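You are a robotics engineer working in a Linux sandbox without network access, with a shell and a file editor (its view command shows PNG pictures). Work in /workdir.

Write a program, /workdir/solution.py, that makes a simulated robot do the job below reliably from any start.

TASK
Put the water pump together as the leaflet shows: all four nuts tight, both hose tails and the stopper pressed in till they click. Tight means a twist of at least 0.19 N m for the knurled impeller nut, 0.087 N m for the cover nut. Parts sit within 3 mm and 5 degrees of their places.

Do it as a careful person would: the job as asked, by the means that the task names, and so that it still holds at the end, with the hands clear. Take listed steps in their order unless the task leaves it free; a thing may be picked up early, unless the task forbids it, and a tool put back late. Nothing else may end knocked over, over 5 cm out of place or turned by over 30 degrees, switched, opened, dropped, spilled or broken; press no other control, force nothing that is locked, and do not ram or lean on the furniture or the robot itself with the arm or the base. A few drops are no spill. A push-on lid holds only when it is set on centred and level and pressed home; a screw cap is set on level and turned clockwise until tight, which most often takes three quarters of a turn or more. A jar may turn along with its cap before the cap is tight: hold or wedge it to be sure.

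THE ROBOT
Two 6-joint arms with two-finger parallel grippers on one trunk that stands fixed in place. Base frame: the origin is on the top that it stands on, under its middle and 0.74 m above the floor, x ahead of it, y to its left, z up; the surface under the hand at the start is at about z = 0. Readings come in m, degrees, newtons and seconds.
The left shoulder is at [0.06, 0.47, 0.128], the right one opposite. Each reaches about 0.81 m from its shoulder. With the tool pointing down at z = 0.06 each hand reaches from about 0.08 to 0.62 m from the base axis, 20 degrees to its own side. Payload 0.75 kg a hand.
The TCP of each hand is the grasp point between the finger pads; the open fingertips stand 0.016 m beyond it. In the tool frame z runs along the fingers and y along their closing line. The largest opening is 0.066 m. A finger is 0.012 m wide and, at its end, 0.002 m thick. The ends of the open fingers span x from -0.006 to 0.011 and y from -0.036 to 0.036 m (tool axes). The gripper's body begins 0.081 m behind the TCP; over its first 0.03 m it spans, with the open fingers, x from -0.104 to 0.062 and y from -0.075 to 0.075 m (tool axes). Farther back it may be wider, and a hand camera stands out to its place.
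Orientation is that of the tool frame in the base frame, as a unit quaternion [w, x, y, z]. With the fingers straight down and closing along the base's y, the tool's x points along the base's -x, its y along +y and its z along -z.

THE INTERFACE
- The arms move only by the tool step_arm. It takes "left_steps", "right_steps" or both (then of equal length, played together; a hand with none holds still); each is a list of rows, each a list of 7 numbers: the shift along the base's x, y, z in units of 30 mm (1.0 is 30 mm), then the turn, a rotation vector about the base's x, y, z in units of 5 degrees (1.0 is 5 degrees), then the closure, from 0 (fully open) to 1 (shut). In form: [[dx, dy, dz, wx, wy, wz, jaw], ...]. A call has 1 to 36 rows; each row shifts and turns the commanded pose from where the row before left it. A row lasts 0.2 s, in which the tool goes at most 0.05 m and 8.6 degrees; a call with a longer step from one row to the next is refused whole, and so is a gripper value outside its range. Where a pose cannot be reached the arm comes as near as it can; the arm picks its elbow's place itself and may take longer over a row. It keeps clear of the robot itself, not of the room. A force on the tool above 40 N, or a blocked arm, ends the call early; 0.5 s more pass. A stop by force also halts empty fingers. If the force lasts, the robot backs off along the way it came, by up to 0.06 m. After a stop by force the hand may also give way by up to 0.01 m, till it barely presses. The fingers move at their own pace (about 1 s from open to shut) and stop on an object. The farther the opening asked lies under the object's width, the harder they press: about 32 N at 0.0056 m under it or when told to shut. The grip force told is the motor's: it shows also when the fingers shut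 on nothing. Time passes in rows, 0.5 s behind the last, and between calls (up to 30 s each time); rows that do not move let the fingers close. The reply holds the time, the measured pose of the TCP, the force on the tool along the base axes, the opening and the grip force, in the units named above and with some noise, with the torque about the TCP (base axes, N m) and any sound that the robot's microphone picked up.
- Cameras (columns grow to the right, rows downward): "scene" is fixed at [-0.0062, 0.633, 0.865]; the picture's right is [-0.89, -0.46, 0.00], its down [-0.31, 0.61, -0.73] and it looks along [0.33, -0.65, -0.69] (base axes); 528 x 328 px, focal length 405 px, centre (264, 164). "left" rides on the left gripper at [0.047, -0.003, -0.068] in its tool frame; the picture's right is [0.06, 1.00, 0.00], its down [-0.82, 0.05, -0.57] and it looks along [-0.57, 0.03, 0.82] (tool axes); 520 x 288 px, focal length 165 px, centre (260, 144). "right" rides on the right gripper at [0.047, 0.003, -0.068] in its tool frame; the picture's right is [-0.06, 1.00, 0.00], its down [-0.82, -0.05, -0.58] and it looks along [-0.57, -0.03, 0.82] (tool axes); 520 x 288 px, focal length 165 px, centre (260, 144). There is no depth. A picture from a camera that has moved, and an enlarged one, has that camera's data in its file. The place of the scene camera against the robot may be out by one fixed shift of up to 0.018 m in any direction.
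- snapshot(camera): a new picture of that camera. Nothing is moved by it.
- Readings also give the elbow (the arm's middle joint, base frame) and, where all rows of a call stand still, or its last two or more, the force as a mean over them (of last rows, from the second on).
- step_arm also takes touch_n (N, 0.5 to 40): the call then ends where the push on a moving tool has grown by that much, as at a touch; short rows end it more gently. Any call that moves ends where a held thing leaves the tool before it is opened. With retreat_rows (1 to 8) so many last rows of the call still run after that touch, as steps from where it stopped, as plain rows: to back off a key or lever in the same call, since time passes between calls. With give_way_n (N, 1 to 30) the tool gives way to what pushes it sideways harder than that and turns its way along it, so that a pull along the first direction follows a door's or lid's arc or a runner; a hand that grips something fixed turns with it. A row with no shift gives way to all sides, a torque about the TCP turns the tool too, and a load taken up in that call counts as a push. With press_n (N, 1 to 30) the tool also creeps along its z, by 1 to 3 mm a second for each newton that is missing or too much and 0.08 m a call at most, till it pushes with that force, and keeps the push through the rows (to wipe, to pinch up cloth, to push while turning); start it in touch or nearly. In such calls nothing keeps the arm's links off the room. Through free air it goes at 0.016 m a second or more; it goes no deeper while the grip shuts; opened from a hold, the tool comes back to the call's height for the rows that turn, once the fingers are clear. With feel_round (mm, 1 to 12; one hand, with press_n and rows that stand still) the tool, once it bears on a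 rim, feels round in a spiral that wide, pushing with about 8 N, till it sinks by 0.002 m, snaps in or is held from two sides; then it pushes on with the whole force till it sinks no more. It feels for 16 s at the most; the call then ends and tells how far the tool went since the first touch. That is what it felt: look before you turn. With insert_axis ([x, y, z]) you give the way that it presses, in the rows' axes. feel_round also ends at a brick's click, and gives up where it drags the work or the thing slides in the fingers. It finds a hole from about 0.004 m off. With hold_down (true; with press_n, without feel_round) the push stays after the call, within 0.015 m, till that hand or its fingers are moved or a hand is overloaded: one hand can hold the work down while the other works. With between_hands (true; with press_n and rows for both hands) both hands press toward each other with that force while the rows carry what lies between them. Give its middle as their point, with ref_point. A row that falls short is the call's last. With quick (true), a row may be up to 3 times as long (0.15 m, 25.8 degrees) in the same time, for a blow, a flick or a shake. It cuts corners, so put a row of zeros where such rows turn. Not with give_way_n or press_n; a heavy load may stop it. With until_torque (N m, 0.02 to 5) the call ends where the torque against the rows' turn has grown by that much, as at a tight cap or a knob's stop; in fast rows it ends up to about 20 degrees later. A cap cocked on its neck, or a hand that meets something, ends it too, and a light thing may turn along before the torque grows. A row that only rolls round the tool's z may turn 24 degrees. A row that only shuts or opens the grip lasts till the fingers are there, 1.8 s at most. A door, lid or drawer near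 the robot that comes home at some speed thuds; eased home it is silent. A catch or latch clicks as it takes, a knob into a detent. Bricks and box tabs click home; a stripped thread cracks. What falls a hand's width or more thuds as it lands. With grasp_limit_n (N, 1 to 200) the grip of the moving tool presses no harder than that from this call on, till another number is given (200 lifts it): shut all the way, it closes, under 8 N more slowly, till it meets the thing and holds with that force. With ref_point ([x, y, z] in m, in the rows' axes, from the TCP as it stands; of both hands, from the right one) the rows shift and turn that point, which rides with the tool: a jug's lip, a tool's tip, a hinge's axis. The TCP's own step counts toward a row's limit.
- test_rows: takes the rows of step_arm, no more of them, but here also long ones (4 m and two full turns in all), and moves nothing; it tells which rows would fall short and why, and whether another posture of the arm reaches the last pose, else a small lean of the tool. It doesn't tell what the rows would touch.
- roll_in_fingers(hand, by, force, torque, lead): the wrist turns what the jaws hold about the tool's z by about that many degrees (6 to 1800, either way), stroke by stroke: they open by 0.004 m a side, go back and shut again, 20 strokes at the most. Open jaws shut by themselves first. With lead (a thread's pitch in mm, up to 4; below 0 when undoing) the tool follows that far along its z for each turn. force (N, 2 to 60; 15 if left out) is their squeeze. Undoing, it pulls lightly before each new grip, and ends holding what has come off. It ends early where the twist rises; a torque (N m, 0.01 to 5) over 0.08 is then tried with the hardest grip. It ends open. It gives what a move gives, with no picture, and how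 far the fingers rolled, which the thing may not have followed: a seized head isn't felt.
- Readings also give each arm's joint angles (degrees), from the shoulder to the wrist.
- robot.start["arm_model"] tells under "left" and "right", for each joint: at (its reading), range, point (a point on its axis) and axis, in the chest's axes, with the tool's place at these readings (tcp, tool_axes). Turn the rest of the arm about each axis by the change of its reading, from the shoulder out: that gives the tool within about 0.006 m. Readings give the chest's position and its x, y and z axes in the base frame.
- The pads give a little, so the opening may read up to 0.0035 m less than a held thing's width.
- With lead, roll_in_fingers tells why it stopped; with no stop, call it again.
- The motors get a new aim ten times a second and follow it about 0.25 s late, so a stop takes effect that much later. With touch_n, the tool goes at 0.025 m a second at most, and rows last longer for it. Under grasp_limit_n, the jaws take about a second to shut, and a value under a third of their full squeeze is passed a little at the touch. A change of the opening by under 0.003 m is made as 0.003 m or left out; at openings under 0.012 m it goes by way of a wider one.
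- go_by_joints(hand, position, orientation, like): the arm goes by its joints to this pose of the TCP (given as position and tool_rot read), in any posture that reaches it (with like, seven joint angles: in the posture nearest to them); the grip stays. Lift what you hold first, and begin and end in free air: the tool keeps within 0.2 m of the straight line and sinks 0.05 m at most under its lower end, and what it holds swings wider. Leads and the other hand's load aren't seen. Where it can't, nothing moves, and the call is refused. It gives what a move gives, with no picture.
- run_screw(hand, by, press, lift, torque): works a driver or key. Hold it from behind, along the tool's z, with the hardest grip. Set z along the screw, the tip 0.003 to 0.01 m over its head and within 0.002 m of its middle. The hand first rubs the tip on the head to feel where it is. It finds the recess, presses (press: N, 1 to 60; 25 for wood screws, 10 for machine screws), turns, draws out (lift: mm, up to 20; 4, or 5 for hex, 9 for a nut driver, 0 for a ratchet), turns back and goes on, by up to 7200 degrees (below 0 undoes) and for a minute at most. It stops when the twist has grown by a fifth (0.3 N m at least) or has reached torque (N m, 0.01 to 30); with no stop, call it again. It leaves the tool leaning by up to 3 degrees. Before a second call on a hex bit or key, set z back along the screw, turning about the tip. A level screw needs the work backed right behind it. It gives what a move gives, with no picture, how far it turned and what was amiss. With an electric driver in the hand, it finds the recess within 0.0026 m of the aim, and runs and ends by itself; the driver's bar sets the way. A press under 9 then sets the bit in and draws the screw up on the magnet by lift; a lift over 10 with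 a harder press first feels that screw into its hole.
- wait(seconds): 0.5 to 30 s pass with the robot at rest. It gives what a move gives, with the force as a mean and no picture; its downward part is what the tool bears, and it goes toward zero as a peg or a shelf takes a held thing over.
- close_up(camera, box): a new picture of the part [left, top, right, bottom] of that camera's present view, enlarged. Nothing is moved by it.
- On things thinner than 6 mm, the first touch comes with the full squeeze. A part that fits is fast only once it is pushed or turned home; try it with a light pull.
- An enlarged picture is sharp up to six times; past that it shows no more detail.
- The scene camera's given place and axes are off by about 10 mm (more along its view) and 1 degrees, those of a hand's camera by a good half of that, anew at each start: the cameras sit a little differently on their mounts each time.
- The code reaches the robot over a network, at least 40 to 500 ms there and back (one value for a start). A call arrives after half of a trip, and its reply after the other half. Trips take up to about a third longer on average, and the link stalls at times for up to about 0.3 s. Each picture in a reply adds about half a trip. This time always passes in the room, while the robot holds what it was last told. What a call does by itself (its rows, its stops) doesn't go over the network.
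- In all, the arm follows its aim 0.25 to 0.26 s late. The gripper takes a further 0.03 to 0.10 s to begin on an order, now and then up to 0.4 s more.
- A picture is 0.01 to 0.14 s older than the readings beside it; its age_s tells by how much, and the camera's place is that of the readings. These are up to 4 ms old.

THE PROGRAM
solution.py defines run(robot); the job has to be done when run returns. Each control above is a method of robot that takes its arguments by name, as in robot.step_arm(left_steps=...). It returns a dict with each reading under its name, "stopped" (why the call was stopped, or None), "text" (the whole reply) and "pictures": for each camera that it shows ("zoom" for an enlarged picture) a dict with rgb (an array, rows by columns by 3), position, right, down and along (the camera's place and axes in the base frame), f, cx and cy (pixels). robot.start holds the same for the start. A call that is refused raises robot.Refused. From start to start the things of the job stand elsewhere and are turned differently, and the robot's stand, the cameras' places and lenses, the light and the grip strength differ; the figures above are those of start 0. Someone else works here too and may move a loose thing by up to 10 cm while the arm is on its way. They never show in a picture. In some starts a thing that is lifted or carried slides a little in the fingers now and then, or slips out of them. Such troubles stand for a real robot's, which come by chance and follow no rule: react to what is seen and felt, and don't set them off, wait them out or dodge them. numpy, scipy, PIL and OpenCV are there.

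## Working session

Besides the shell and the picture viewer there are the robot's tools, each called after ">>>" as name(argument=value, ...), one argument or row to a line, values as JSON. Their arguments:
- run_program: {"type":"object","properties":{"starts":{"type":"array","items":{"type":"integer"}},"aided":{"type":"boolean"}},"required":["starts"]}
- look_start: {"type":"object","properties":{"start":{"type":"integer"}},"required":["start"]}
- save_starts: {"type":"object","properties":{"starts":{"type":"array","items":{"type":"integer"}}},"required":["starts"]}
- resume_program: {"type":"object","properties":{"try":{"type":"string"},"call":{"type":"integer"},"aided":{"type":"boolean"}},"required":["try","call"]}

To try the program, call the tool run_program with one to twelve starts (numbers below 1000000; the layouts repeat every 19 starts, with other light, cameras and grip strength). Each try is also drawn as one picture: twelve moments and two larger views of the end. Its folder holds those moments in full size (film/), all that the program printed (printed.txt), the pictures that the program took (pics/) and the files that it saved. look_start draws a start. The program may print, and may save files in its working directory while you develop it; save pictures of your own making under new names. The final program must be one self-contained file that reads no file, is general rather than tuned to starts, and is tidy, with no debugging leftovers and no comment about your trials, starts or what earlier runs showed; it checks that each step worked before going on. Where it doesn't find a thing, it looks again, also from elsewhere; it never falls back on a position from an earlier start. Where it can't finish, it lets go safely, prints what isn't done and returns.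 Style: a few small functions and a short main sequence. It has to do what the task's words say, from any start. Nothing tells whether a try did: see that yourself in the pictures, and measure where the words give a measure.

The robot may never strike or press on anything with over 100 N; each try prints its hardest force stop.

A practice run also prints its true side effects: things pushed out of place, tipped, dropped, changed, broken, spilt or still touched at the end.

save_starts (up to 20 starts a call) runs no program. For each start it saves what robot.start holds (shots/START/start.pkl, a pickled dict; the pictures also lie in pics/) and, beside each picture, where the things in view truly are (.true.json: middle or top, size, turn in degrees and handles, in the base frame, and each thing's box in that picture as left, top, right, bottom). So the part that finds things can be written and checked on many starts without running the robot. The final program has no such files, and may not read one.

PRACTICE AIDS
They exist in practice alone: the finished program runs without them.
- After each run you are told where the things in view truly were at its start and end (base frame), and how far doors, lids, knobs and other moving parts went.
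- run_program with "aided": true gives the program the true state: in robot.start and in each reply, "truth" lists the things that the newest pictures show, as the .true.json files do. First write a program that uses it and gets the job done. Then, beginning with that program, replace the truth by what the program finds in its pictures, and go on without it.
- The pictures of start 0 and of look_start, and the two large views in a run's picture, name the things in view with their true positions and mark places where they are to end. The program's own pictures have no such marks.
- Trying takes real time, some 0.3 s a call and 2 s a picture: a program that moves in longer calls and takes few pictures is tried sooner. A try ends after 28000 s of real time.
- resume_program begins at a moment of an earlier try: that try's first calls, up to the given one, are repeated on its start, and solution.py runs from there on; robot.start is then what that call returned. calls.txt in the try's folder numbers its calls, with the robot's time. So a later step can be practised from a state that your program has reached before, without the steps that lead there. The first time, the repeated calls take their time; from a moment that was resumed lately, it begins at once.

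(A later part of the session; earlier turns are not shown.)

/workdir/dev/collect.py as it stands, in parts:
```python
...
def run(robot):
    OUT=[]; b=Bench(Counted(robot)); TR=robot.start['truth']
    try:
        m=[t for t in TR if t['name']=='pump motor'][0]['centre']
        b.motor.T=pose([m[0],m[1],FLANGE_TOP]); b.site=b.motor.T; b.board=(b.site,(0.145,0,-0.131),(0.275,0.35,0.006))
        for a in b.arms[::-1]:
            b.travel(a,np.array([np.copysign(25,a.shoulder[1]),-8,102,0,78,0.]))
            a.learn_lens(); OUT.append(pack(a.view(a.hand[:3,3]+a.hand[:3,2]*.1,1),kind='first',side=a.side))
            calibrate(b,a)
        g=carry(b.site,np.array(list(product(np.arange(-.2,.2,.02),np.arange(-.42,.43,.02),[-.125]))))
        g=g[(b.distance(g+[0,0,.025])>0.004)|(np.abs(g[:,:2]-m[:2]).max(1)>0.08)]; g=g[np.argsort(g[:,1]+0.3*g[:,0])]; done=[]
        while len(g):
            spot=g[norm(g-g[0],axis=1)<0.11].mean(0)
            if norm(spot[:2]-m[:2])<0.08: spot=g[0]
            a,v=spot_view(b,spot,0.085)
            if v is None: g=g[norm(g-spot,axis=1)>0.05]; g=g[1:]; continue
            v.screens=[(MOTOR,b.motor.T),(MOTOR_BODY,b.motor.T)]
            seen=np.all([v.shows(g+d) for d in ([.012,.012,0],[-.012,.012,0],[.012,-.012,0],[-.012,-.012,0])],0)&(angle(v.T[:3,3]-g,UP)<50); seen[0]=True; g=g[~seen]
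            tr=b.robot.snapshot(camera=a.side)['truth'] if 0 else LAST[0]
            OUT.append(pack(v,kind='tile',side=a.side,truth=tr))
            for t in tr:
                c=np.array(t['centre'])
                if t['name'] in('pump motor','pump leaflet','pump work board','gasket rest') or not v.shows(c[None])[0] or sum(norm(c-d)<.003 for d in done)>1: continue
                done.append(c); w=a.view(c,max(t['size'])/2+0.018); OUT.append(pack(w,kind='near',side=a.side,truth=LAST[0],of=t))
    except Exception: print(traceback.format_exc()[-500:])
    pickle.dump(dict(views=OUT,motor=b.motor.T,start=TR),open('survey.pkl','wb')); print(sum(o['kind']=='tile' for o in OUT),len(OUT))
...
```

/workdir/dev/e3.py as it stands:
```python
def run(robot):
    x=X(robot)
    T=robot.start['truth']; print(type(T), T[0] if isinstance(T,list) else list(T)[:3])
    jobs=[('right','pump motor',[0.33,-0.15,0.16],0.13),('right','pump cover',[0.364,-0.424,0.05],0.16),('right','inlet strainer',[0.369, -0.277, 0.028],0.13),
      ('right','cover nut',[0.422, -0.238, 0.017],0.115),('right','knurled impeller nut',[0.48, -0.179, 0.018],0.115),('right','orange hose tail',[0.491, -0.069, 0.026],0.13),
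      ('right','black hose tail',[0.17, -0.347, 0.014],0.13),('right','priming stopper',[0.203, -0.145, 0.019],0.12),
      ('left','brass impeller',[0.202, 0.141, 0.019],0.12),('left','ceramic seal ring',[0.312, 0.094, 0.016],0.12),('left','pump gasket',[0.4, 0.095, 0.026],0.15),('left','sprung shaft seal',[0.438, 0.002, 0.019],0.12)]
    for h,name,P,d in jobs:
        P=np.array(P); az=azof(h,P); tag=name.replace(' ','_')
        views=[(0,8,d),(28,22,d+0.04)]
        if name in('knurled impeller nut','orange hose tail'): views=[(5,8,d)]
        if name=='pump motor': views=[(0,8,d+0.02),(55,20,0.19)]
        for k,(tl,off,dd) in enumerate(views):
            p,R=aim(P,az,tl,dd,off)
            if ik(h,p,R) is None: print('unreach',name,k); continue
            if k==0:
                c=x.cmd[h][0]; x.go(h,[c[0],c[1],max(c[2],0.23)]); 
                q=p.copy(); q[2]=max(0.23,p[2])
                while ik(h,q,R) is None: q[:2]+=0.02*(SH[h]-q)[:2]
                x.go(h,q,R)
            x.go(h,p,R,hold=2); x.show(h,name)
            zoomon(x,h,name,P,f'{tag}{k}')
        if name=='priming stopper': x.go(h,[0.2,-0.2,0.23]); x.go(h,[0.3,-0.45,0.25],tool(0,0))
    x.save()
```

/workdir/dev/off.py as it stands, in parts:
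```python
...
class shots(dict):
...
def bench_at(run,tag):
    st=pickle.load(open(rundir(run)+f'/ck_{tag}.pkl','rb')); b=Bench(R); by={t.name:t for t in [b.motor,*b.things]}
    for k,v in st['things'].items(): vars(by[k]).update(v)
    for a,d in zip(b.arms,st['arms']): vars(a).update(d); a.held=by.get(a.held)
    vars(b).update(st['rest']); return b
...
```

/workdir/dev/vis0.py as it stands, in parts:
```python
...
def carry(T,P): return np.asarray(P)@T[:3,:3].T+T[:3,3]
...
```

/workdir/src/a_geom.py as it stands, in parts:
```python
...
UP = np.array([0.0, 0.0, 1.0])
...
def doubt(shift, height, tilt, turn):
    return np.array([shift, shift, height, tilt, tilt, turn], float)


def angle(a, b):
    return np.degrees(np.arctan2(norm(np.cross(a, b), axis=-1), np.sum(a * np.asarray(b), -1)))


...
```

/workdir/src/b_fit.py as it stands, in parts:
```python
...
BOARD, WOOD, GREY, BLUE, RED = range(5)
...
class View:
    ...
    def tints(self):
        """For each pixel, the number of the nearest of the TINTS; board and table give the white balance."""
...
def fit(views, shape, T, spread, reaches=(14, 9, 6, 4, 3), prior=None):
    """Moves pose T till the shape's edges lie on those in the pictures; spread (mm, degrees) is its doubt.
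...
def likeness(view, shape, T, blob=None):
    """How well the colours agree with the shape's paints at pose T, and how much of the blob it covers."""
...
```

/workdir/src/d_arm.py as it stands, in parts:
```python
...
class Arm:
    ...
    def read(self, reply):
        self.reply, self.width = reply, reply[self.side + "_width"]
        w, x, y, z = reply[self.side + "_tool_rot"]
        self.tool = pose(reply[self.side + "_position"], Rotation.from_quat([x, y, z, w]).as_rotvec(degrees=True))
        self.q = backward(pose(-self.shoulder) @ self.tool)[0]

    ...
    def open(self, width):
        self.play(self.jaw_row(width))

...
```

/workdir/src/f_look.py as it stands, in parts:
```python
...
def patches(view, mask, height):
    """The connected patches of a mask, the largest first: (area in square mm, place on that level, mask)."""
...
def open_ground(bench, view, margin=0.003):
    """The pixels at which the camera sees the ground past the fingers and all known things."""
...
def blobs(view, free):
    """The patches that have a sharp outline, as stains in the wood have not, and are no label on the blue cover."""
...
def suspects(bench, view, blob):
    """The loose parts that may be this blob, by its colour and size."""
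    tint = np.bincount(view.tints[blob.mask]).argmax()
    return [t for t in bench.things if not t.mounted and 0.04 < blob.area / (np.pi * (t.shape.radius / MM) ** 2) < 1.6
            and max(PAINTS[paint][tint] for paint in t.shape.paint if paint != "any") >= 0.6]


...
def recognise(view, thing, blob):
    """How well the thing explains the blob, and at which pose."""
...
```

```bash
cd /workdir; W=130 dev/tr 57 60 262 'no place|  examine|sweep' | head -70; grep -c examine runs/046_start57/trace.txt; grep 'examine' runs/046_start57/trace.txt | sed -E 's/ +/ /g' | awk '{printf "%s;", $0}' | sed 's/examine//g' | cut -c1-2500
```

```text
 61 = motor [327.8 -147.7 137] yaw 0.5 leaflet [219.9 136.1 12] 0.248 trims [-0.2 -0.5 -0.2 0.5 1 1.3 -0.4 -0.5 0.1 0.2 -3 0.2 0.9
 61 CK cal t 157.8 real 197
 67 recognise impeller nut [171.2 -348] 753 2 0.37 [168.5 -343.9 12.1] true[311 165 6] tilt 0/94
 67 recognise black hose tail [171.2 -348] 753 2 0.68 [171.2 -346.9 13.1] true[-1 0 1] tilt 90/89
 73 recognise cover [365 -422.5] 8755 3 0.74 [365.9 -420.7 46.8] true[-2 -3 -1] tilt 0/0
 89 recognise strainer [368.2 -274.6] 683 2 0.82 [368.9 -273.8 27.6] true[0 -3 0] tilt 0/0
 101 recognise impeller nut [421.2 -233.8] 126 2 0.44 [422.3 -229.5 24.4] true[58 50 -6] tilt 0/89
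 101 recognise cover nut 3 [421.2 -233.8] 126 2 0.69 [421.2 -233.9 16] true[1 -4 1] tilt 90/90
 111 recognise stopper [203.2 -143.9] 370 5 0.75 [201.3 -145.3 19] true[2 0 0] tilt 90/89
 129 recognise shaft seal [478.3 -175.4] 559 2 0.32 [479.5 -176 21] true[-42 178 -2] tilt 0/8
 129 recognise impeller nut [478.3 -175.4] 559 2 0.73 [478.6 -175 20.3] true[1 -4 -2] tilt 0/2
 145 recognise orange hose tail [488 -62.3] 1033 5 0.87 [488.5 -65.1 26.1] true[2 -4 0] tilt 90/89
 147 recognise cover nut 3 [493.4 -127.9] 124 2 0.72 [493.2 -128.2 16.3] true[2 -5 1] tilt 90/90
 153 recognise ceramic ring [437.9 2.8] 514 2 0.42 [439.5 2.3 15.4] true[-128 92 1] tilt 0/9
 153 recognise shaft seal [437.9 2.8] 514 2 0.74 [437.8 3.2 20.4] true[0 -1 -1] tilt 0/5
 153 recognise impeller nut [437.9 2.8] 514 2 0.64 [438.7 2.6 14.1] true[41 -182 4] tilt 0/1
 153 recognise strainer [437.9 2.8] 514 2 0.32 [436.5 5.6 28.8] true[-68 -283 -1] tilt 0/9
 161 recognise impeller nut [281.3 17.9] 132 2 0.45 [283.5 21.3 25.2] true[197 -200 -7] tilt 0/85
 161 recognise cover nut 3 [281.3 17.9] 132 2 0.68 [281.3 18.2 16.5] true[1 -2 0] tilt 90/90
 174 recognise gasket [385 94] 6255 4 0.78 [398.8 97.1 27.3] true[1 -2 -1] tilt 0/0
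 191 recognise impeller [205.3 148.9] 1707 5 0.32 [201.4 143.9 14.7] true[1 -3 4] tilt 0/2
 193 recognise impeller [203.5 144.8] 2428 5 0.73 [200.9 143.5 17.5] true[1 -3 2] tilt 0/0
 261 SUMMARY ABORT
22
 65  [ 182.1 -355. ] 487 2 0; 69  [ 380. -420.5] 8197 3 0; 77  [ 503. -405.7] 856 2 0; 87  [ 376.9 -265.6] 300 2 0; 93  [ 501.5 -298.6] 3333 2 0; 99  [ 423.9 -235.3] 134 2 0; 109  [ 202.9 -150.3] 162 5 0; 113  [ 505.4 -323.1] 1451 2 0; 121  [ 502.8 -251.4] 1247 2 0; 127  [ 476. -176.5] 383 2 0; 141  [494.2 -73.6] 197 5 0; 145  [ 493.4 -128.8] 149 2 0; 147  [432.6 -7.5] 66 2 0; 158  [278.9 17.8] 154 2 0; 167  [378.4 55.1] 541 4 0; 184  [427. 15.2] 55 2 0; 189  [197.5 142.5] 2550 5 0; 191  [197.5 142.5] 2550 5 2; 203  [311.1 96.7] 640 2 0; 240  [ -52.2 -667.6] 902 2 0; 252  [ 768.6 -602.2] 1154 4 0; 260  [ 501.5 -454.4] 91 2 0;
```

View /workdir/runs/046_start57/film.png

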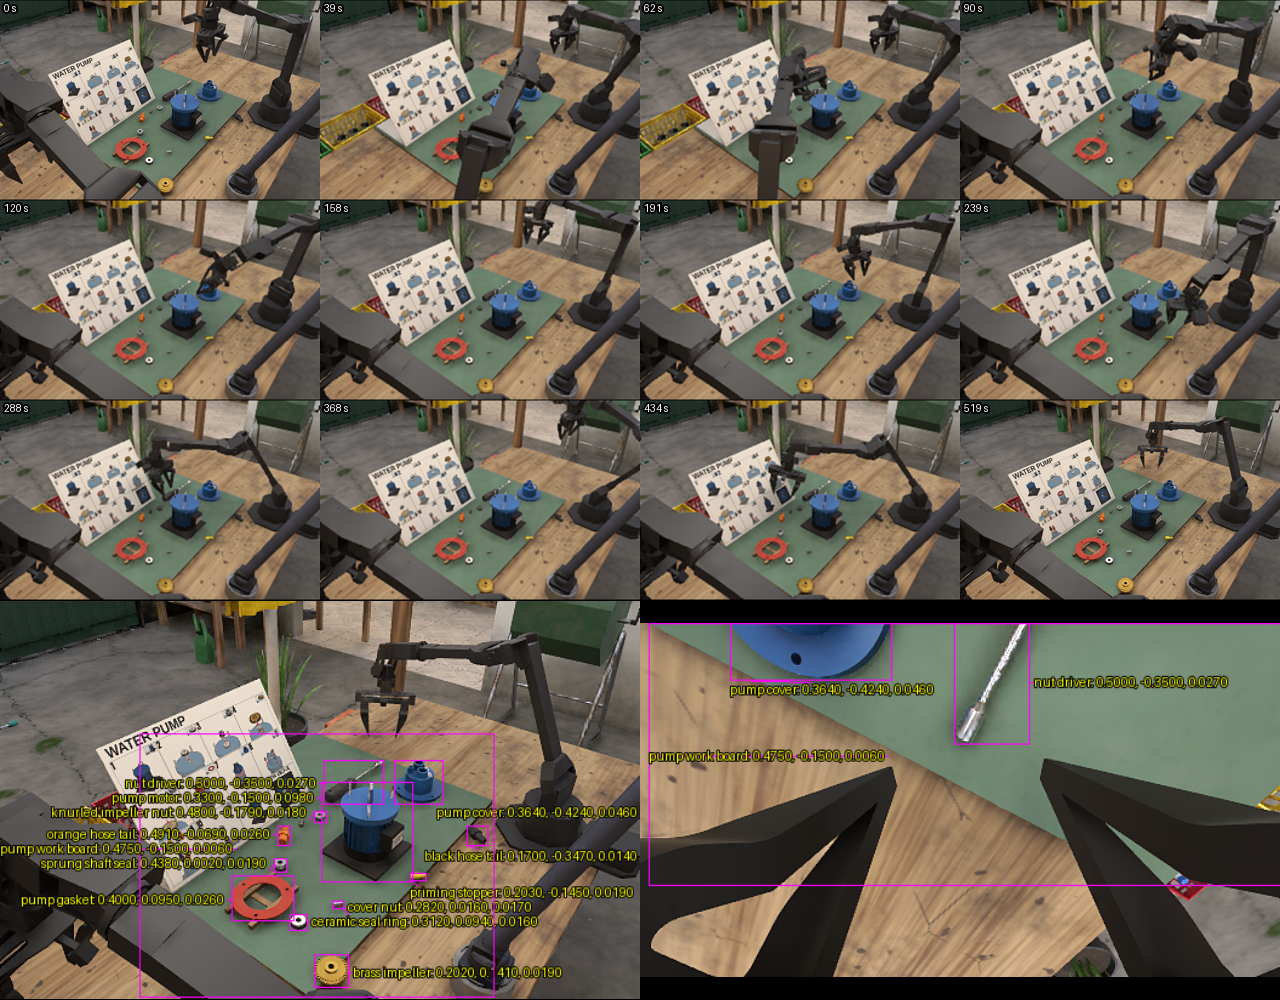

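```bash
cd /workdir; cat dev/off.py dev/pics.py dev/lg.py; python3 dev/pics.py 57 3 0.6 200-208; for s in 58 66; do echo == $s; W=120 dev/tr $s 69 262 'no place|sweep' | grep -E 'recognise|examine' | awk '{ if ($2=="examine") printf "\n%s ex %s %s %s:", $1,$3,$4,$5; else { sub(/.*recognise/,""); sub(/\[[^]]*\] [0-9]+ [0-9]/,""); sub(/ \[.*/,""); printf "%s,", $0} }'; done
```

```text
import glob
for f in sorted(glob.glob('/workdir/src/*.py')): exec(open(f).read())
exec(open('/workdir/dev/tools.py').read())
def rundir(run): return sorted(glob.glob(f'/workdir/runs/{run}') or glob.glob(f'/workdir/runs/*_start{run}'))[-1]
class shots(dict):
    def __init__(self,run):
        for f in sorted(glob.glob(rundir(run)+'/shots?.pkl')): self.update({s['n']:s for s in pickle.load(open(f,'rb'))})
    def __getitem__(self,n):
        s=dict(self.get(n)); s['rgb']=cv2.imdecode(s['jpg'],1)[...,::-1].copy(); v=View(s,s['T'],s['fingers']); v.rec=s; v.screens=[(globals()[k],T) for k,T in s.get('screens',[])]; return v
exec(open('/workdir/dev/start0.py').read()); np.set_printoptions(precision=2,suppress=True,linewidth=170)
class R: start=START0
def bench_at(run,tag):
    st=pickle.load(open(rundir(run)+f'/ck_{tag}.pkl','rb')); b=Bench(R); by={t.name:t for t in [b.motor,*b.things]}
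    for k,v in st['things'].items(): vars(by[k]).update(v)
    for a,d in zip(b.arms,st['arms']): vars(a).update(d); a.held=by.get(a.held)
    vars(b).update(st['rest']); return b
def ck(run,tag): return pickle.load(open(f'/workdir/runs/{run}/ck_{tag}.pkl','rb'))
def survey_data(run):
    d=pickle.load(open(f'/workdir/runs/{run}/survey.pkl','rb')); V=[]
    for o in d['views']:
        o['rgb']=cv2.imdecode(o['jpg'],1); v=View(o,o['T'],o['fingers']); v.kind=o['kind']; v.truth=o.get('truth'); v.of=o.get('of'); v.side=o['side']; v.run=run; V.append(v)
    return d,V
RUNS=[f'042_start{i}' for i in range(20,32) if i!=27]
# usage: pics.py run cols scale n1 n2 ... (a-b ranges); suffix r = raw
import sys
exec(open('/workdir/dev/off.py').read())
S=shots(sys.argv[1]); ims=[]
for a in sys.argv[4:]:
    raw=a.endswith('r'); a=a.rstrip('r'); lo,hi=map(int,a.split('-')) if '-' in a else (int(a),int(a))
    for n in S:
        if lo<=n<=hi:
            v=S[n]; F=sorted(v.rec['fits'].items(),key=lambda f:-f[1][1])[:1]
            ims.append(label(draw(v,[] if raw else [(globals()[k],T) for k,(T,s) in F]),f"{n} {v.rec['side'][0]} {v.rec['tag']}"))
sheet(ims,int(sys.argv[2]),sc=float(sys.argv[3])); print(len(ims))
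exec(open('/workdir/dev/off.py').read())
def log(r):
    L=pickle.load(open(rundir(r)+'/log.pkl','rb')); b=Bench(R); out={}
    for c in L:
        a=b.arms[c[2]=='right']; a.read({a.side+'_position':c[3],a.side+'_tool_rot':c[4],a.side+'_width':c[7],a.side+'_torque':c[6],a.side+'_force':c[5]})
        out[c[0]]=dict(n=c[0],t=c[1],side=c[2],q=a.q,tool=a.tool,F=a.force,tw=a.twist,w=c[7]*1e3,M=np.array(c[6]))
    return out
4
== 58
 cover  0.69,
71 ex [202.9 -311.5] 360: stopper  0.83,
73 ex [208.2 -266] 138: impeller nut  0.52, cover nut 3  0.83, strainer  0.31,
77 ex [416.4 -253.1] 360: orange hose tail  0.84,
83 ex [497.6 -184.4] 327:
85 ex [496.4 -251.2] 285:
94 ex [199.4 -130.1] 136: impeller nut  0.46, cover nut 3  0.71,
100 ex [497.5 -121.9] 2513:
108 ex [183.3 69.5] 628: impeller nut  0.40, black hose tail  0.61, strainer  0.40,
112 ex [271.4 -43.7] 102: impeller nut  0.42, cover nut 3  0.64,
129 ex [215.8 131.9] 176: shaft seal  0.77, impeller nut  0.50, strainer  0.46,
138 ex [498.7 -72.1] 1689:
145 ex [331.4 149.5] 81:
152 ex [208.4 289.8] 185:
159 ex [443.4 169.2] 114: shaft seal  0.36, strainer  0.83,
180 ex [401.4 264.1] 3871: gasket  0.89,
188 ex [251.6 371.1] 1497: impeller  0.47,
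190 ex [251.6 371.1] 1497: impeller  0.65,
198 ex [493.3 325.5] 601: impeller nut  0.73,
202 ex [207.5 306.3] 452:
237 ex [-63.3 -176.6] 891:
244 ex [748.2 -208.3] 779:
251 ex [494.3 -224] 169:== 66

70 ex [271.6 -214.1] 4381: cover  0.81,
74 ex [221.8 -109.3] 992: orange hose tail  0.88,
81 ex [389 -79.6] 606: impeller nut  0.35, black hose tail  0.66,
87 ex [282.3 -93.8] 636: impeller nut  0.40, black hose tail  0.61,
91 ex [505 -139.5] 395:
93 ex [497.8 -13.6] 243:
104 ex [223 32.7] 135:
113 ex [193.2 114.9] 326: shaft seal  0.69, impeller nut  0.41, strainer  0.35,
116 ex [280.2 61] 56: impeller nut  0.44, cover nut 3  0.69,
126 ex [210.7 182.9] 612: shaft seal  0.37, impeller nut  0.69, strainer  0.41,
128 ex [235.6 134.8] 402: stopper  0.84,
133 ex [424.7 158] 154: cover nut 3  0.72,
143 ex [321.7 241.4] 143: impeller nut  0.42, cover nut 3  0.65,
147 ex [461.3 145.5] 627: shaft seal  0.41, strainer  0.71,
153 ex [400.8 351.5] 455: gasket  0.80,
165 ex [509.5 46.4] 884:
189 ex [219.5 419] 2338: impeller  0.34,
191 ex [219.5 419] 2338: impeller  0.66,
230 ex [-56.6 -196.4] 1367:
237 ex [764.8 -291.5] 2128:
240 ex [752.5 -349.4] 266:
260 ex [502.4 -118.1] 703:
```

View /tmp/v.png

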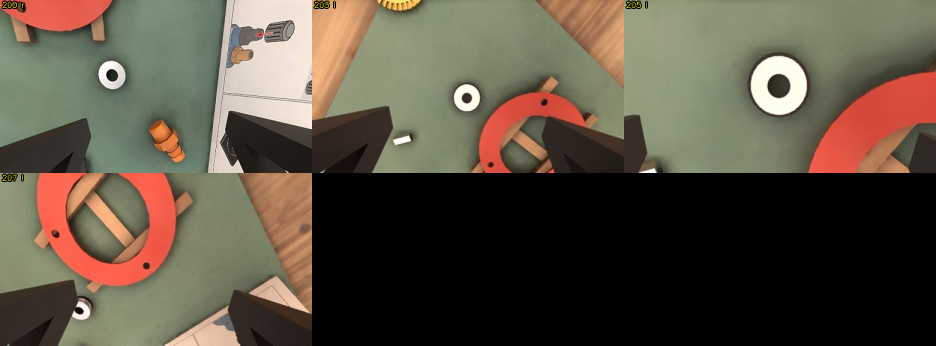

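```bash
cd /workdir; export OMP_NUM_THREADS=1; cat > /tmp/x.py <<'E'
exec(open('/workdir/dev/off.py').read())
for st,n in (('57',205),('58',204),('58',154),('66',106)):
    b=bench_at(st,'cal'); S=shots(st)
    n=min(k for k in S if k>=n); v=S[n]; print(st,n,v.rec['fits'].keys())
    for bl in blobs(v,open_ground(b,v)):
        print('  ',bl.area,bl.place,bl.tints,np.bincount(v.tints[bl.mask]))
        if bl.tints==[2]:
          for t in {t.shape:t for t in suspects(b,v,bl)}.values():
            s,T=recognise(v,t,bl); print('     ',t.name,round(s,2),fit([v],t.shape,T,doubt(1,1,1,1),reaches=(3,))[1],likeness(v,t.shape,T,bl.mask),carry(T,t.shape.middle))
E
python3 /tmp/x.py; grep -h "recognise ceramic" runs/046_*/trace.txt | cut -c1-140 | head -20
```

```text
57 205 dict_keys([])
   1544.6422850204845 [0.36 0.11 0.02] [4] [    0     0     0     0 17875]
58 204 dict_keys([])
   606.4067768237669 [0.21 0.3  0.02] [2] [  21   64 8266]
      ceramic ring 0.91 0.9856389445396937 (np.float64(0.9488491258812133), np.float64(0.9560216045394836)) [0.21 0.3  0.02]
      shaft seal 0.44 0.6700348550645776 (np.float64(0.980299729073119), np.float64(0.7414841413294257)) [0.21 0.3  0.02]
      impeller nut 0.62 0.6944566033053301 (np.float64(0.9892890120036936), np.float64(0.8239869173772207)) [0.21 0.3  0.02]
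      black hose tail 0.07 0.25057282094653294 (np.float64(0.2869466291520877), np.float64(0.9205889802185905)) [0.21 0.3  0.04]
      strainer 0.47 0.53914983956164 (np.float64(0.95787700084246), np.float64(0.8285215954024869)) [0.21 0.3  0.02]
58 155 dict_keys([])
   615.1854720082622 [0.21 0.3  0.02] [2] [   37     6 10870]
      ceramic ring 0.94 0.9561073720517473 (np.float64(0.970516490664835), np.float64(0.9776543133870919)) [0.21 0.3  0.02]
      shaft seal 0.45 0.6489767642093689 (np.float64(0.9847770292846196), np.float64(0.7367433046337839)) [0.21 0.3  0.02]
      impeller nut 0.67 0.7497840213168667 (np.float64(0.9831501831501831), np.float64(0.8049329659342799)) [0.21 0.3  0.02]
      black hose tail 0.05 0.21670940497999674 (np.float64(0.2794048766333545), np.float64(0.8404591510409694)) [0.21 0.3  0.04]
      strainer 0.52 0.6109568025826122 (np.float64(0.9479429051217464), np.float64(0.806265618263996)) [0.21 0.3  0.02]
66 107 dict_keys([])
   635.646357867847 [0.21 0.04 0.02] [2] [   22    22 12085]
      ceramic ring 0.9 0.9650863565949211 (np.float64(0.961745364234561), np.float64(0.9752725416908969)) [0.21 0.04 0.02]
      shaft seal 0.23 0.3753282434710268 (np.float64(0.958399675354259), np.float64(0.5997755076119636)) [0.21 0.04 0.01]
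      impeller nut 0.61 0.6923341616470018 (np.float64(0.9851376146788993), np.float64(0.8127744413665053)) [0.21 0.04 0.02]
      black hose tail 0.05 0.1879174710936273 (np.float64(0.3003350348595311), np.float64(0.8808327670668614)) [0.21 0.04 0.03]
      strainer 0.53 0.6159022796056766 (np.float64(0.9510067114093959), np.float64(0.8133570027573337)) [0.21 0.04 0.02]
 153   recognise ceramic ring [437.9   2.8] 514 2 0.42 [439.5   2.3  15.4] true[-128   92    1] tilt 0/9
 103   recognise ceramic ring [ 443.8 -166. ] 601 2 0.86 [ 444.7 -166.4   14.9] true[4 1 1] tilt 0/0
  96   recognise ceramic ring [212.2  -7.8] 616 2 0.78 [213.8  -7.3  15.4] true[-4 -4  1] tilt 0/0
 135   recognise ceramic ring [208.6 229.1] 483 2 0.36 [209.2 229.5   7.3] true[   1 -241    9] tilt 0/5
 139   recognise ceramic ring [337.  197.8] 664 2 0.32 [338.4 198.   13.1] true[-128 -209    3] tilt 0/16
 128   recognise ceramic ring [193.5  94.1] 584 2 0.85 [192.   93.6   9.2] true[-5 -3  1] tilt 27/26
 157   recognise ceramic ring [480.2 136.5] 493 2 0.34 [482.  136.4  13.3] true[-295  -45   -3] tilt 27/2
 124   recognise ceramic ring [214.1  35.5] 491 2 0.50 [214.   32.1   6.5] true[116 129  10] tilt 0/8
 169   recognise ceramic ring [332.6 163.2] 625 2 0.81 [332.7 160.7  15.5] true[-3  0  1] tilt 0/0
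 109   recognise ceramic ring [109.1  67.2] 485 2 0.44 [112.3  65.2   5. ] true[252  85  11] tilt 0/8
 139   recognise ceramic ring [356.7 150.9] 649 2 0.95 [357.3 150.7  16.7] true[ 7 -1 -1] tilt 0/0
  89   recognise ceramic ring [ 216.3 -138.9] 607 2 0.91 [ 217.  -138.4   16.1] true[ 0 -2  0] tilt 0/0
 110   recognise ceramic ring [208.2 -12.7] 495 2 0.44 [204.5 -11.4   5.9] true[272 232  10] tilt 0/15
 122   recognise ceramic ring [468.6  68.2] 565 2 0.31 [469.3  68.6  17.3] true[  7 152  -1] tilt 0/12
 168   recognise ceramic ring [474. 223.] 619 2 0.91 [474.6 222.6  15.8] true[ 1 -2  0] tilt 0/0
```

```bash
cd /workdir; export OMP_NUM_THREADS=1; cat > /tmp/x.py <<'E'
exec(open('/workdir/dev/off.py').read())
rows=[]
for st in '57 58 59 60 61 62 64 66 70 73'.split():
    b=bench_at(st,'cal'); S=shots(st)
    ns=[k for k in S if 68<k<262 and (k<190 or st in('57','58','66'))]
    tr=[t for k in ns for t in S.get(k)['truth']]
    for n in ns:
        v=S[n]; free=open_ground(b,v)
        spans=[(cv2.dilate(v.tone,np.ones((k,k)))-cv2.erode(v.tone,np.ones((k,k)))).max(2) for k in (4,11)]
        for tints in ([GREY],[BLUE],[RED],[5,6,7]):
          for area,place,mask in patches(v,np.isin(v.tints,tints)&free,0.02):
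            if angle(v.T[:3,3]-place,UP)>55: continue
            border=cv2.morphologyEx(mask.astype(np.uint8),cv2.MORPH_GRADIENT,np.ones((3,3)))>0
            step,sh=np.percentile([spans[0][border],spans[0][border]/(spans[1][border]+1)],80,axis=1)
            wide=np.percentile(spans[1][border],80)
            t=min([t for t in tr if t['name'] not in('pump work board','pump motor')],key=lambda t:norm(place[:2]-t['centre'][:2])); d=norm(place[:2]-t['centre'][:2])
            wood=np.mean(v.tints[border&~mask]==WOOD)
            rows.append((t['name'] if d<0.012 else 'stain' if wood>.7 and d>.04 else 'other',step,sh,wide,area))
import collections
for nm in sorted({r[0] for r in rows}):
    A=np.array([r[1:] for r in rows if r[0]==nm]); ok=(A[:,0]>18)&(A[:,1]>.5); ok2=(A[:,0]>18)&((A[:,1]>.5)|(A[:,2]>70))
    print(nm,len(A),ok.sum(),ok2.sum(),'step',np.percentile(A[:,0],[0,10,50,90,100]).round(),'wide',np.percentile(A[:,2],[0,10,50,90,100]).round())
E
python3 /tmp/x.py
```

```text
black hose tail 62 59 62 step [19. 26. 38. 53. 60.] wide [ 45.  53.  76. 105. 120.]
brass impeller 47 47 47 step [ 44.  62.  73.  91. 170.] wide [ 77.  99. 111. 137. 185.]
ceramic seal ring 66 61 66 step [ 42.  49. 101. 131. 146.] wide [130. 144. 162. 201. 224.]
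cover nut 196 195 196 step [ 44.  69.  95. 114. 128.] wide [ 76. 100. 129. 176. 213.]
inlet strainer 56 56 56 step [ 26.  31.  53.  84. 104.] wide [ 36.  60. 102. 127. 146.]
knurled impeller nut 54 54 54 step [ 52.  77.  94. 107. 116.] wide [ 81. 113. 135. 152. 160.]
nut driver 6 5 6 step [39. 40. 57. 71. 80.] wide [ 80.  92. 109. 116. 119.]
orange hose tail 62 62 62 step [56. 59. 69. 78. 81.] wide [ 90. 101. 110. 123. 134.]
other 626 560 608 step [  9.  29.  62.  92. 163.] wide [ 31.  55. 110. 139. 213.]
priming stopper 63 63 63 step [35. 53. 67. 79. 86.] wide [ 76.  97. 109. 131. 154.]
pump cover 39 37 37 step [ 16.  45.  62.  84. 101.] wide [ 55.  78. 104. 120. 143.]
pump gasket 28 28 28 step [69. 72. 77. 85. 87.] wide [111. 113. 119. 126. 130.]
sprung shaft seal 77 76 77 step [ 30.  66.  90. 109. 137.] wide [ 83. 124. 157. 190. 211.]
stain 10 10 10 step [ 32.  34.  75.  97. 105.] wide [ 79.  80. 117. 151. 168.]
```

```bash
cd /workdir; W=140 dev/tr 70 243 275 'no place'; echo; W=140 dev/tr 64 300 385 'no place|arrive'; grep -h TEXT runs/046_*/trace.txt | sed -E 's/^ *[0-9]+ +//' | cut -c1-100 | sort | uniq -c | sort -rn | head
```

```text
 243 sight l motor 24 0.78 [-0.1 0 -0.3 -0.1 0] 
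 244 see_on_seat l gasket 0.92 [-0.7 -0.2 0 0 -0.1] true[1 -2 1] tilt 0/0
 244 CK 5 t 580.8 real 926
 244 #### cover
 244 plan cover 0 right lean 15/15 tip [-1 0 56.1] open 74 RELAY [76.4 120.6 0]
 244 pick cover
 251 sight r cover 24 0.86 [-0.2 -0.3 0.1 0 0.2] true[0 -2 -2] tilt 0/0
 253 arrive r [-0.2 -0.3 -1.2] x2
 254 sight r cover 24 0.84 [0.4 -0.1 -0.1 0 0] true[0 -2 -1] tilt 0/0
 259 arrive r [-0.7 0 0.8] x5
 260 shut r 200 61.6
 262 sight r cover 24 0.80 [-0.4 0.2 -0.5 0 0] true[0 -2 -1] tilt 0/0
 262 set_down r
 264 STOP step_arm stopped in row 9 (right hand): the held thing left the tool; the commanded pose is now the measured one
 264 TEXT heard: thud 
 264 !! play Failed('the right hand lost its hold or fell short')
 264 come_clear l
 266 come_clear r
 271 sweep [177.6 170.9 374.4]

 300 touch_down r 4.19 21.2/2 17.9/4 18.0/5 18.0/9
 300 release r
 303 plan cover nut 2 0 left lean 46/45 tip [0 0 11] open 24
 303 pick cover nut 2
 310 sight l cover nut 2 24 0.54 [4.7 0.4 -2.6 4.5 4] true[4 2 2] tilt 90/84
 312 sight l cover nut 2 24 0.78 [-1.7 1.3 0.8 -3.8 -3.7] true[5 0 2] tilt 90/90
 315 shut l 200 10.4
 317 sight l cover nut 2 24 0.76 [0.5 0.3 0.2 0 0.1] true[5 0 2] tilt 90/90
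 317 put_on l cover nut 2
 317 line_up l cover nut 2
 317 !! travel Failed('there is no free way for the left arm')
 317 come_clear l
 318 set_down l
 325 touch_down l 4.18 17.4/2 16.2/4 16.1/5 16.2/7
 325 release l
 328 come_clear r
 330 sweep [-84 -71 3.2]
 330 !! travel Failed('there is no free way for the left arm')
 370 examine [-69.3 -414.9] 390 2 0
 371 TEXT right hand out of reach, approached as far as the arm can: row 8 (row 8: the arm would meet the robot's body; short by 0.019 m and
 371 !! play Failed('the right hand lost its hold or fell short')
     16 TEXT heard: snap 
      1 TEXT right hand out of reach, approached as far as the arm can: row 8 (row 8: the arm would meet the
      1 TEXT right hand out of reach, approached as far as the arm can: row 14 (row 14: joint 6 at its end (
      1 TEXT heard: thud 
```

```bash
cd /workdir; for d in runs/04[346]_*; do [ -f $d/trace.txt ] || continue; echo -n "$(basename $d) picks $(grep -c ' pick ' $d/trace.txt): "; awk '/ pick /{k++; p=$3" "$4} /left the tool|not in the fingers|thud/{printf "[%s pick#%d %s %s] ", $1,k,p,($0~/thud/?"thud":"left")}' $d/trace.txt; echo; done; grep -h -B1 -A1 'snap' runs/046_start{59,60,73}/trace.txt | sed -E 's/ +/ /g' | grep '= ' | cut -c1-170
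```

```text
043_start0 picks 7: [2221 pick#3 impeller  thud] [3387 pick#4 impeller nut left] 
043_start4 picks 5: 
043_start6 picks 5: 
044_start39 picks 15: [468 pick#4 impeller nut left] [941 pick#12 cover nut thud] [1086 pick#13 cover nut left] [1127 pick#14 cover nut left] 
044_start40 picks 9: [972 pick#8 cover nut left] 
044_start41 picks 9: [649 pick#8 cover nut left] 
044_start43 picks 10: 
044_start45 picks 8: [1202 pick#6 cover nut left] [1262 pick#6 cover nut left] 
044_start46 picks 9: [501 pick#5 gasket  left] [542 pick#6 gasket  left] [585 pick#7 gasket  left] 
044_start47 picks 11: 
044_start48 picks 8: [407 pick#5 impeller nut left] [434 pick#6 impeller nut left] 
046_start57 picks 0: 
046_start58 picks 0: 
046_start59 picks 7: 
046_start60 picks 8: 
046_start61 picks 8: 
046_start62 picks 9: 
046_start64 picks 12: 
046_start66 picks 0: 
046_start70 picks 2: [264 pick#2 cover  left] [264 pick#2 cover  thud] 
046_start73 picks 12: 
 310 = True 257.8/1 285.6/-9 270.5/-3 242.9/4 240.9/8 240.8/12 239.7/24 239.6/30 239.6/32 239.6/31 239.6/35 275.1/-8
 359 = True 285.5/2 280.2/6 265.9/-4 239.0/0 237.1/7 237.1/11 235.9/27 235.9/32 235.9/28 235.9/34 270.6/-7
 413 = True 287.6/0 282.4/-7 266.4/-5 267.8/-4 242.2/2 241.5/-2 241.1/2 242.2/-6 237.7/5 236.8/10 236.8/14 235.7/28 235.7/35 273.4/-7
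 408 = True 248.2/-1 244.3/8 244.3/10 244.2/12 243.5/27 242.8/28 242.8/30 242.8/31 242.8/33 242.8/32 242.8/32 242.8/32 242.8/36 279.4/-10
 459 = True 282.5/-12 267.4/5 240.9/-7 237.2/9 237.0/12 236.3/26 235.7/27 235.7/29 235.7/25 235.9/17 235.8/26 236.1/23 235.9/39 272.5/-11
 518 = True 245.5/-7 246.3/-6 240.6/7 240.5/10 239.1/23 239.1/24 239.1/29 239.1/29 239.1/31 239.1/32 239.1/32 239.1/33 239.2/33 275.2/-10
 692 = True 274.8/-2 286.5/-9 270.9/6 271.8/1 244.5/5 241.5/8 241.4/8 241.1/13 240.1/19 240.2/17 240.2/30 240.2/33 277.5/-8
 771 = True 285.7/-6 281.5/-12 261.2/9 267.8/-2 269.1/-9 241.4/-8 237.4/8 235.4/10 235.3/13 234.5/23 234.6/18 234.6/35 273.4/-11
 830 = False 239.2/5 242.5/-7 240.6/-6 240.1/-3 236.7/7 236.6/10 235.6/21 235.6/12 235.6/32 235.7/16 235.7/25 235.9/21 235.9/28 271.8/-9
```

```bash
cd /workdir; W=150 dev/tr 61 568 835 'no place|arrive|touch_down|line_up|release'
```

```text
 568 see_on_seat r cover nut 3 0.84 [0.3 0 0.1 0.2 0.1] true[-6 -4 0] tilt 180/0
 568 CK 9 t 1299.2 real 2726
 568 #### stopper
 568 plan stopper 0 right lean 33/60 tip [0 0 23] open 26
 568 pick stopper
 572 sight r stopper 24 0.88 [-0.3 0.1 0.1 0.2 0.4] true[-6 -3 0] tilt 90/90
 574 sight r stopper 24 0.81 [0.1 0.1 0.3 0 -0.1] true[-6 -3 -1] tilt 90/90
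 577 shut r 200 12.5
 579 sight r stopper 24 0.89 [-0.6 -0.1 -0.6 0 0.1] true[-6 -3 1] tilt 90/89
 579 put_on r stopper
 583 sight r stopper 24 0.80 [0.5 0.1 0 0.1 0.3] true[-7 -4 0] tilt 0/0
 584 sight r cover 24 0.82 [-0.5 -0.6 -0.1 0 0.2] true[-6 -3 0] tilt 0/0
 602 probe r stopper [-0.4 -0.1 0] False [1.6 1.5 -0.6 -0.8 -0.8] F[-3.7 -10 9]
 624 probe r stopper [-1.3 -0.5 0] False [-1 0.9 -0.3 -1.2 0] F[-1 -1.7 3.6]
 639 probe r stopper [0.3 0.2 0] False [1.2 2.4 -0.4 -0.4 -0.6] F[-0.9 -1.2 6.1]
 656 come_clear l
 658 come_clear r
 659 set_down r
 670 sweep [208.3 -72.7 18.6]
 673 examine [209.3 -73.2] 407 5 0
 675 recognise stopper [209.4 -73.5] 376 5 0.62 [208.1 -72.7 19] true[-6 -3 0] tilt 90/89
 675 plan stopper 0.333 right lean 33/60 tip [0 0 23] open 26
 675 pick stopper
 680 sight r stopper 24 0.84 [-0.7 0.9 -0.8 0.6 1.1] true[-5 -4 1] tilt 90/90
 682 sight r stopper 24 0.84 [-0.1 0.1 0.1 0 -0.1] true[-5 -4 1] tilt 90/90
 690 shut r 200 12.5
 692 sight r stopper 24 0.84 [0.2 0.3 0 -0.3 -0.7] true[-4 -4 1] tilt 90/89
 692 put_on r stopper
 696 sight r stopper 24 0.89 [-0.3 0 0.8 0.4 -0.2] true[-6 -3 0] tilt 1/0
 697 sight r cover 24 0.83 [-0.2 0.4 0.1 0.1 -0.1] true[-6 -3 0] tilt 0/0
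 712 probe r stopper [0 0 0] False [0.8 0.9 -0.8 -0.3 -0.2] F[-1.8 -1.7 6]
 727 sight r stopper 24 0.90 [-0.9 -0.3 0 -0.7 2] true[-5 -3 1] tilt 3/2
 727 probe r stopper [-0.2 0 0] True [0 0.4 -6.5 -2 1.9] F[-0.8 -7 1.7]
 731 secure stopper
 731 inspect stopper
 736 sight l cover 24 0.77 [0.3 -0.1 0.1 -0.1 -0.1] true[-6 -3 0] tilt 0/0
 737 see_on_seat l stopper 0.92 [-0.3 0.3 1.5 0.2 -0.2] true[-6 -4 -1] tilt 0/0
 737 press stopper
 737 press_plan stopper left lean 24
 740 sight l cover 24 0.79 [0.2 0 -0.6 0 0] true[-6 -3 1] tilt 0/0
 743 see_on_seat l stopper 0.92 [-0.4 0.4 1.8 0.2 0] true[-6 -4 0] tilt 0/0
 748 TEXT heard: snap 
 753 = False 277.1/-4 285.9/-9 270.6/1 270.8/0 245.9/-1 242.4/7 242.3/9 242.1/12 240.8/18 240.8/15 240.6/24 240.6/18 240.4/24 275.4/-10
 753 inspect stopper
 756 sight l cover 24 0.81 [-0.1 -0.3 0.2 0 0] true[-6 -3 0] tilt 0/0
 757 see_on_seat l stopper 0.88 [-0.2 0.4 0.6 0 -0.1] true[-6 -4 0] tilt 0/0
 757 press stopper
 757 press_plan stopper left lean 24
 760 sight l cover 24 0.81 [0.2 -0.2 -0.4 -0.1 0] true[-6 -3 1] tilt 0/0
 762 see_on_seat l stopper 0.91 [-0.4 0.7 0.7 0.2 0.2] true[-6 -4 0] tilt 0/0
 773 = False 275.2/6 285.2/-10 268.5/-4 242.1/6 244.2/-1 241.4/8 241.3/9 241.2/11 240.8/21 240.9/15 240.7/21 240.7/19 240.6/29 275.9/-8
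 773 inspect stopper
 776 sight l cover 24 0.79 [0 0.2 0.3 0.1 0] true[-6 -4 0] tilt 0/0
 777 see_on_seat l stopper 0.85 [-0.2 0.4 0.6 -0.1 -0.1] true[-6 -4 0] tilt 0/0
 777 press stopper
 777 press_plan stopper left lean 24
 781 sight l cover 24 0.79 [-0.4 -0.2 0 -0.1 0.1] true[-6 -4 0] tilt 0/0
 784 see_on_seat l stopper 0.88 [-0.1 0.6 0.8 0.2 0.2] true[-6 -4 0] tilt 0/0
 797 = False 273.1/-7 246.8/-5 245.7/-3 241.6/-4 246.1/-6 241.3/7 241.4/9 241.3/12 241.1/19 241.1/16 240.6/32 240.7/18 240.6/22 273.5/-9
 797 inspect stopper
 801 sight l cover 24 0.80 [0 0.2 0.3 0.1 0] true[-6 -4 0] tilt 0/0
 802 see_on_seat l stopper 0.86 [-0.2 0.5 0.7 -0.1 -0.2] true[-6 -5 -1] tilt 0/0
 802 press stopper
 802 press_plan stopper left lean 24
 805 sight l cover 24 0.80 [0.1 -0.4 -0.3 -0.1 0] true[-6 -4 0] tilt 0/0
 808 see_on_seat l stopper 0.90 [-0.2 0.5 0.7 0.2 0.2] true[-6 -4 0] tilt 0/0
 826 = True 244.5/-4 241.5/7 241.3/9 240.8/11 240.5/25 240.7/27 240.7/29 240.6/31 240.6/31 240.7/32 240.7/33 240.7/32 240.7/33 274.2/-9
 826 inspect stopper
 829 sight l cover 24 0.80 [0.2 0.3 0.2 0.1 0] true[-6 -4 0] tilt 0/0
 829 SKIPPED
 829 come_clear l
 831 come_clear r
 833 CK 10 t 1882.9 real 3854
 833 #### black hose tail
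 833 plan black hose tail 0 right lean 7/0 tip [-4 0 21] open 38 RELAY [255.4 -312.1 24.5]
 833 pick black hose tail
```

```bash
cd /workdir; tail -12 solution.py | cut -c1-250; cat /tmp/smoke.py | head -40; cat runs/046_start70/printed.txt | head; tail -5 runs/046_start70/calls.txt | cut -c1-200; W=150 dev/tr 043_start0 2205 2230 'no place' | head -20
```

```text
def run(robot):
    try: _run(Counted(robot,START0 if CK else robot.start))
    except Abort: SUMMARY.append('ABORT')
    except Exception: LOG(traceback.format_exc()); print(traceback.format_exc()[-400:])
    print(' '.join(SUMMARY),'real',int(time.time()-D.t0)); LOG('SUMMARY',*SUMMARY); dump()
MAXREAL=3900; MAXPART=260
_run2=run
def run(robot):
    SKIP.update(['ceramic ring','shaft seal','impeller','impeller nut'])
    if int(robot.start['pictures']['scene']['rgb'].sum())%3: SKIP.update(['cover nut 1','cover nut 2','cover nut 3'])
    else: SKIP.add('cover nut 1')
    _run2(robot)
# offline smoke test: a fake robot that follows its commands; perception is stubbed
import runpy,os,sys
os.chdir('/tmp'); G={'__name__':'sol'}; exec(open('/workdir/solution.py').read(),G); globals().update(G)
st=pickle.load(open('/workdir/runs/044_start%s/ck_0.pkl'%sys.argv[1],'rb'))
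class Fake:
    start=START0
    class Refused(Exception): pass
    def __init__(s): s.r={k:v for k,v in START0.items() if k!='pictures'}; s.r.update(text='',stopped=None); s.T={}
    def step_arm(s,**kw):
        side='left' if 'left_steps' in kw else 'right'; a=B.arms[side=='right']; rows=np.array(kw[side+'_steps']); assert len(rows)<=36
        T=pose(a.shoulder)@forward(a.aim)[2][0]; x,y,z,w=Rotation.from_matrix(T[:3,:3]).as_quat()
        s.r[side+'_position']=T[:3,3]; s.r[side+'_tool_rot']=[w,x,y,z]; s.r[side+'_torque']=[0,0,.5]
        s.r[side+'_width']=(1-rows[-1,6])*.066 if rows[-1,6]<1 else float(CUR[0].span(inv(a.hand)@CUR[0].T if 0 else inv(CUR[0].T)@a.hand))-.001
        s.r[side+'_force']=[0,0,35 if sys._getframe(1) and any(f.name=='press' for f in traceback.extract_stack()) else 0]
        return dict(s.r)
    def go_by_joints(s,**kw): return dict(s.r)
B=Bench(Counted(Fake(),START0)); restore(B,st); CUR=[None]; D.n0=D.n
G['sight']=lambda b,a,th,*x:(th.T,.9)
def sos(b,a,th): th.T=th.place@rise(.0005)
G['see_on_seat']=sos
for th in B.things:
    CUR[0]=th
    if th.T is not None: G['install'](B,th,(Failed,))
print(SUMMARY); print('\n'.join(l for l in D.trace if '!!' in l or '_plan' in l))
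4:p1 SKIP 5:!1 ABORT real 1836
501 1216.2 s step_arm
502 1216.6 s close_up
503 1219.5 s step_arm
504 1219.8 s close_up
505 1225.4 s step_arm
2205 STOP go_by_joints stopped (right hand): the force on the tool passed its limit at 42 N (the readings are from after the stop); the commanded pose
2206 TEXT left joints allow a turn about the tool's z of: [170.0, -170.0] / stops so far: 9, the hardest at 89 N ["left joints allow a turn about the 
2208 TEXT left joints allow a turn about the tool's z of: [170.0, -170.0] / stops so far: 9, the hardest at 89 N ["left joints allow a turn about the 
2209 TEXT right hand out of reach, approached as far as the arm can: row 1 (row 1: the arm is stretched; short by 0.037 m and 5.0 degrees) / right joi
2211 STOP step_arm stopped in row 3 (right hand): the force on the tool passed its limit at 40 N (the readings are from after the stop); the commanded
2211 TEXT right joints allow a turn about the tool's z of: [210.0, -130.0] / stops so far: 10, the hardest at 89 N / stopped in row 3 (right hand): th
2211 !! play Failed('the right arm was stopped: stopped in row 3 (right hand): the force on the tool passed its limit at 40 N (the readings are from a
2212 TEXT right hand out of reach, approached as far as the arm can: row 1 (row 1: joint 5 at its end (1 is at the shoulder); short by 0.034 m and 3.0
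2215 TEXT right joints allow a turn about the tool's z of: [210.0, -130.0] / stops so far: 10, the hardest at 89 N ["right joints allow a turn about t
2218 TEXT right hand out of reach, approached as far as the arm can: row 4 (row 4: joint 5 at its end (1 is at the shoulder); short by 0.013 m and 0.0
2219 STOP go_by_joints stopped (right hand): the force on the tool passed its limit at 64 N (the readings are from after the stop); the commanded pose
2221 TEXT right joints allow a turn about the tool's z of: [160.0, -180.0] / heard: thud, thud, thud / stops so far: 11, the hardest at 89 N ["right j
2222 TEXT left joints allow a turn about the tool's z of: [210.0, -130.0] / stops so far: 11, the hardest at 89 N ["left joints allow a turn about the
2224 TEXT right joints allow a turn about the tool's z of: [160.0, -180.0] / stops so far: 11, the hardest at 89 N ["right joints allow a turn about t
2225 TEXT left joints allow a turn about the tool's z of: [210.0, -130.0] / stops so far: 11, the hardest at 89 N ["left joints allow a turn about the
2227 TEXT right joints allow a turn about the tool's z of: [160.0, -180.0] / stops so far: 11, the hardest at 89 N ["right joints allow a turn about t
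2228 TEXT left joints allow a turn about the tool's z of: [210.0, -130.0] / stops so far: 11, the hardest at 89 N ["left joints allow a turn about the
2230 TEXT right joints allow a turn about the tool's z of: [160.0, -180.0] / stops so far: 11, the hardest at 89 N ["right joints allow a turn about t
```

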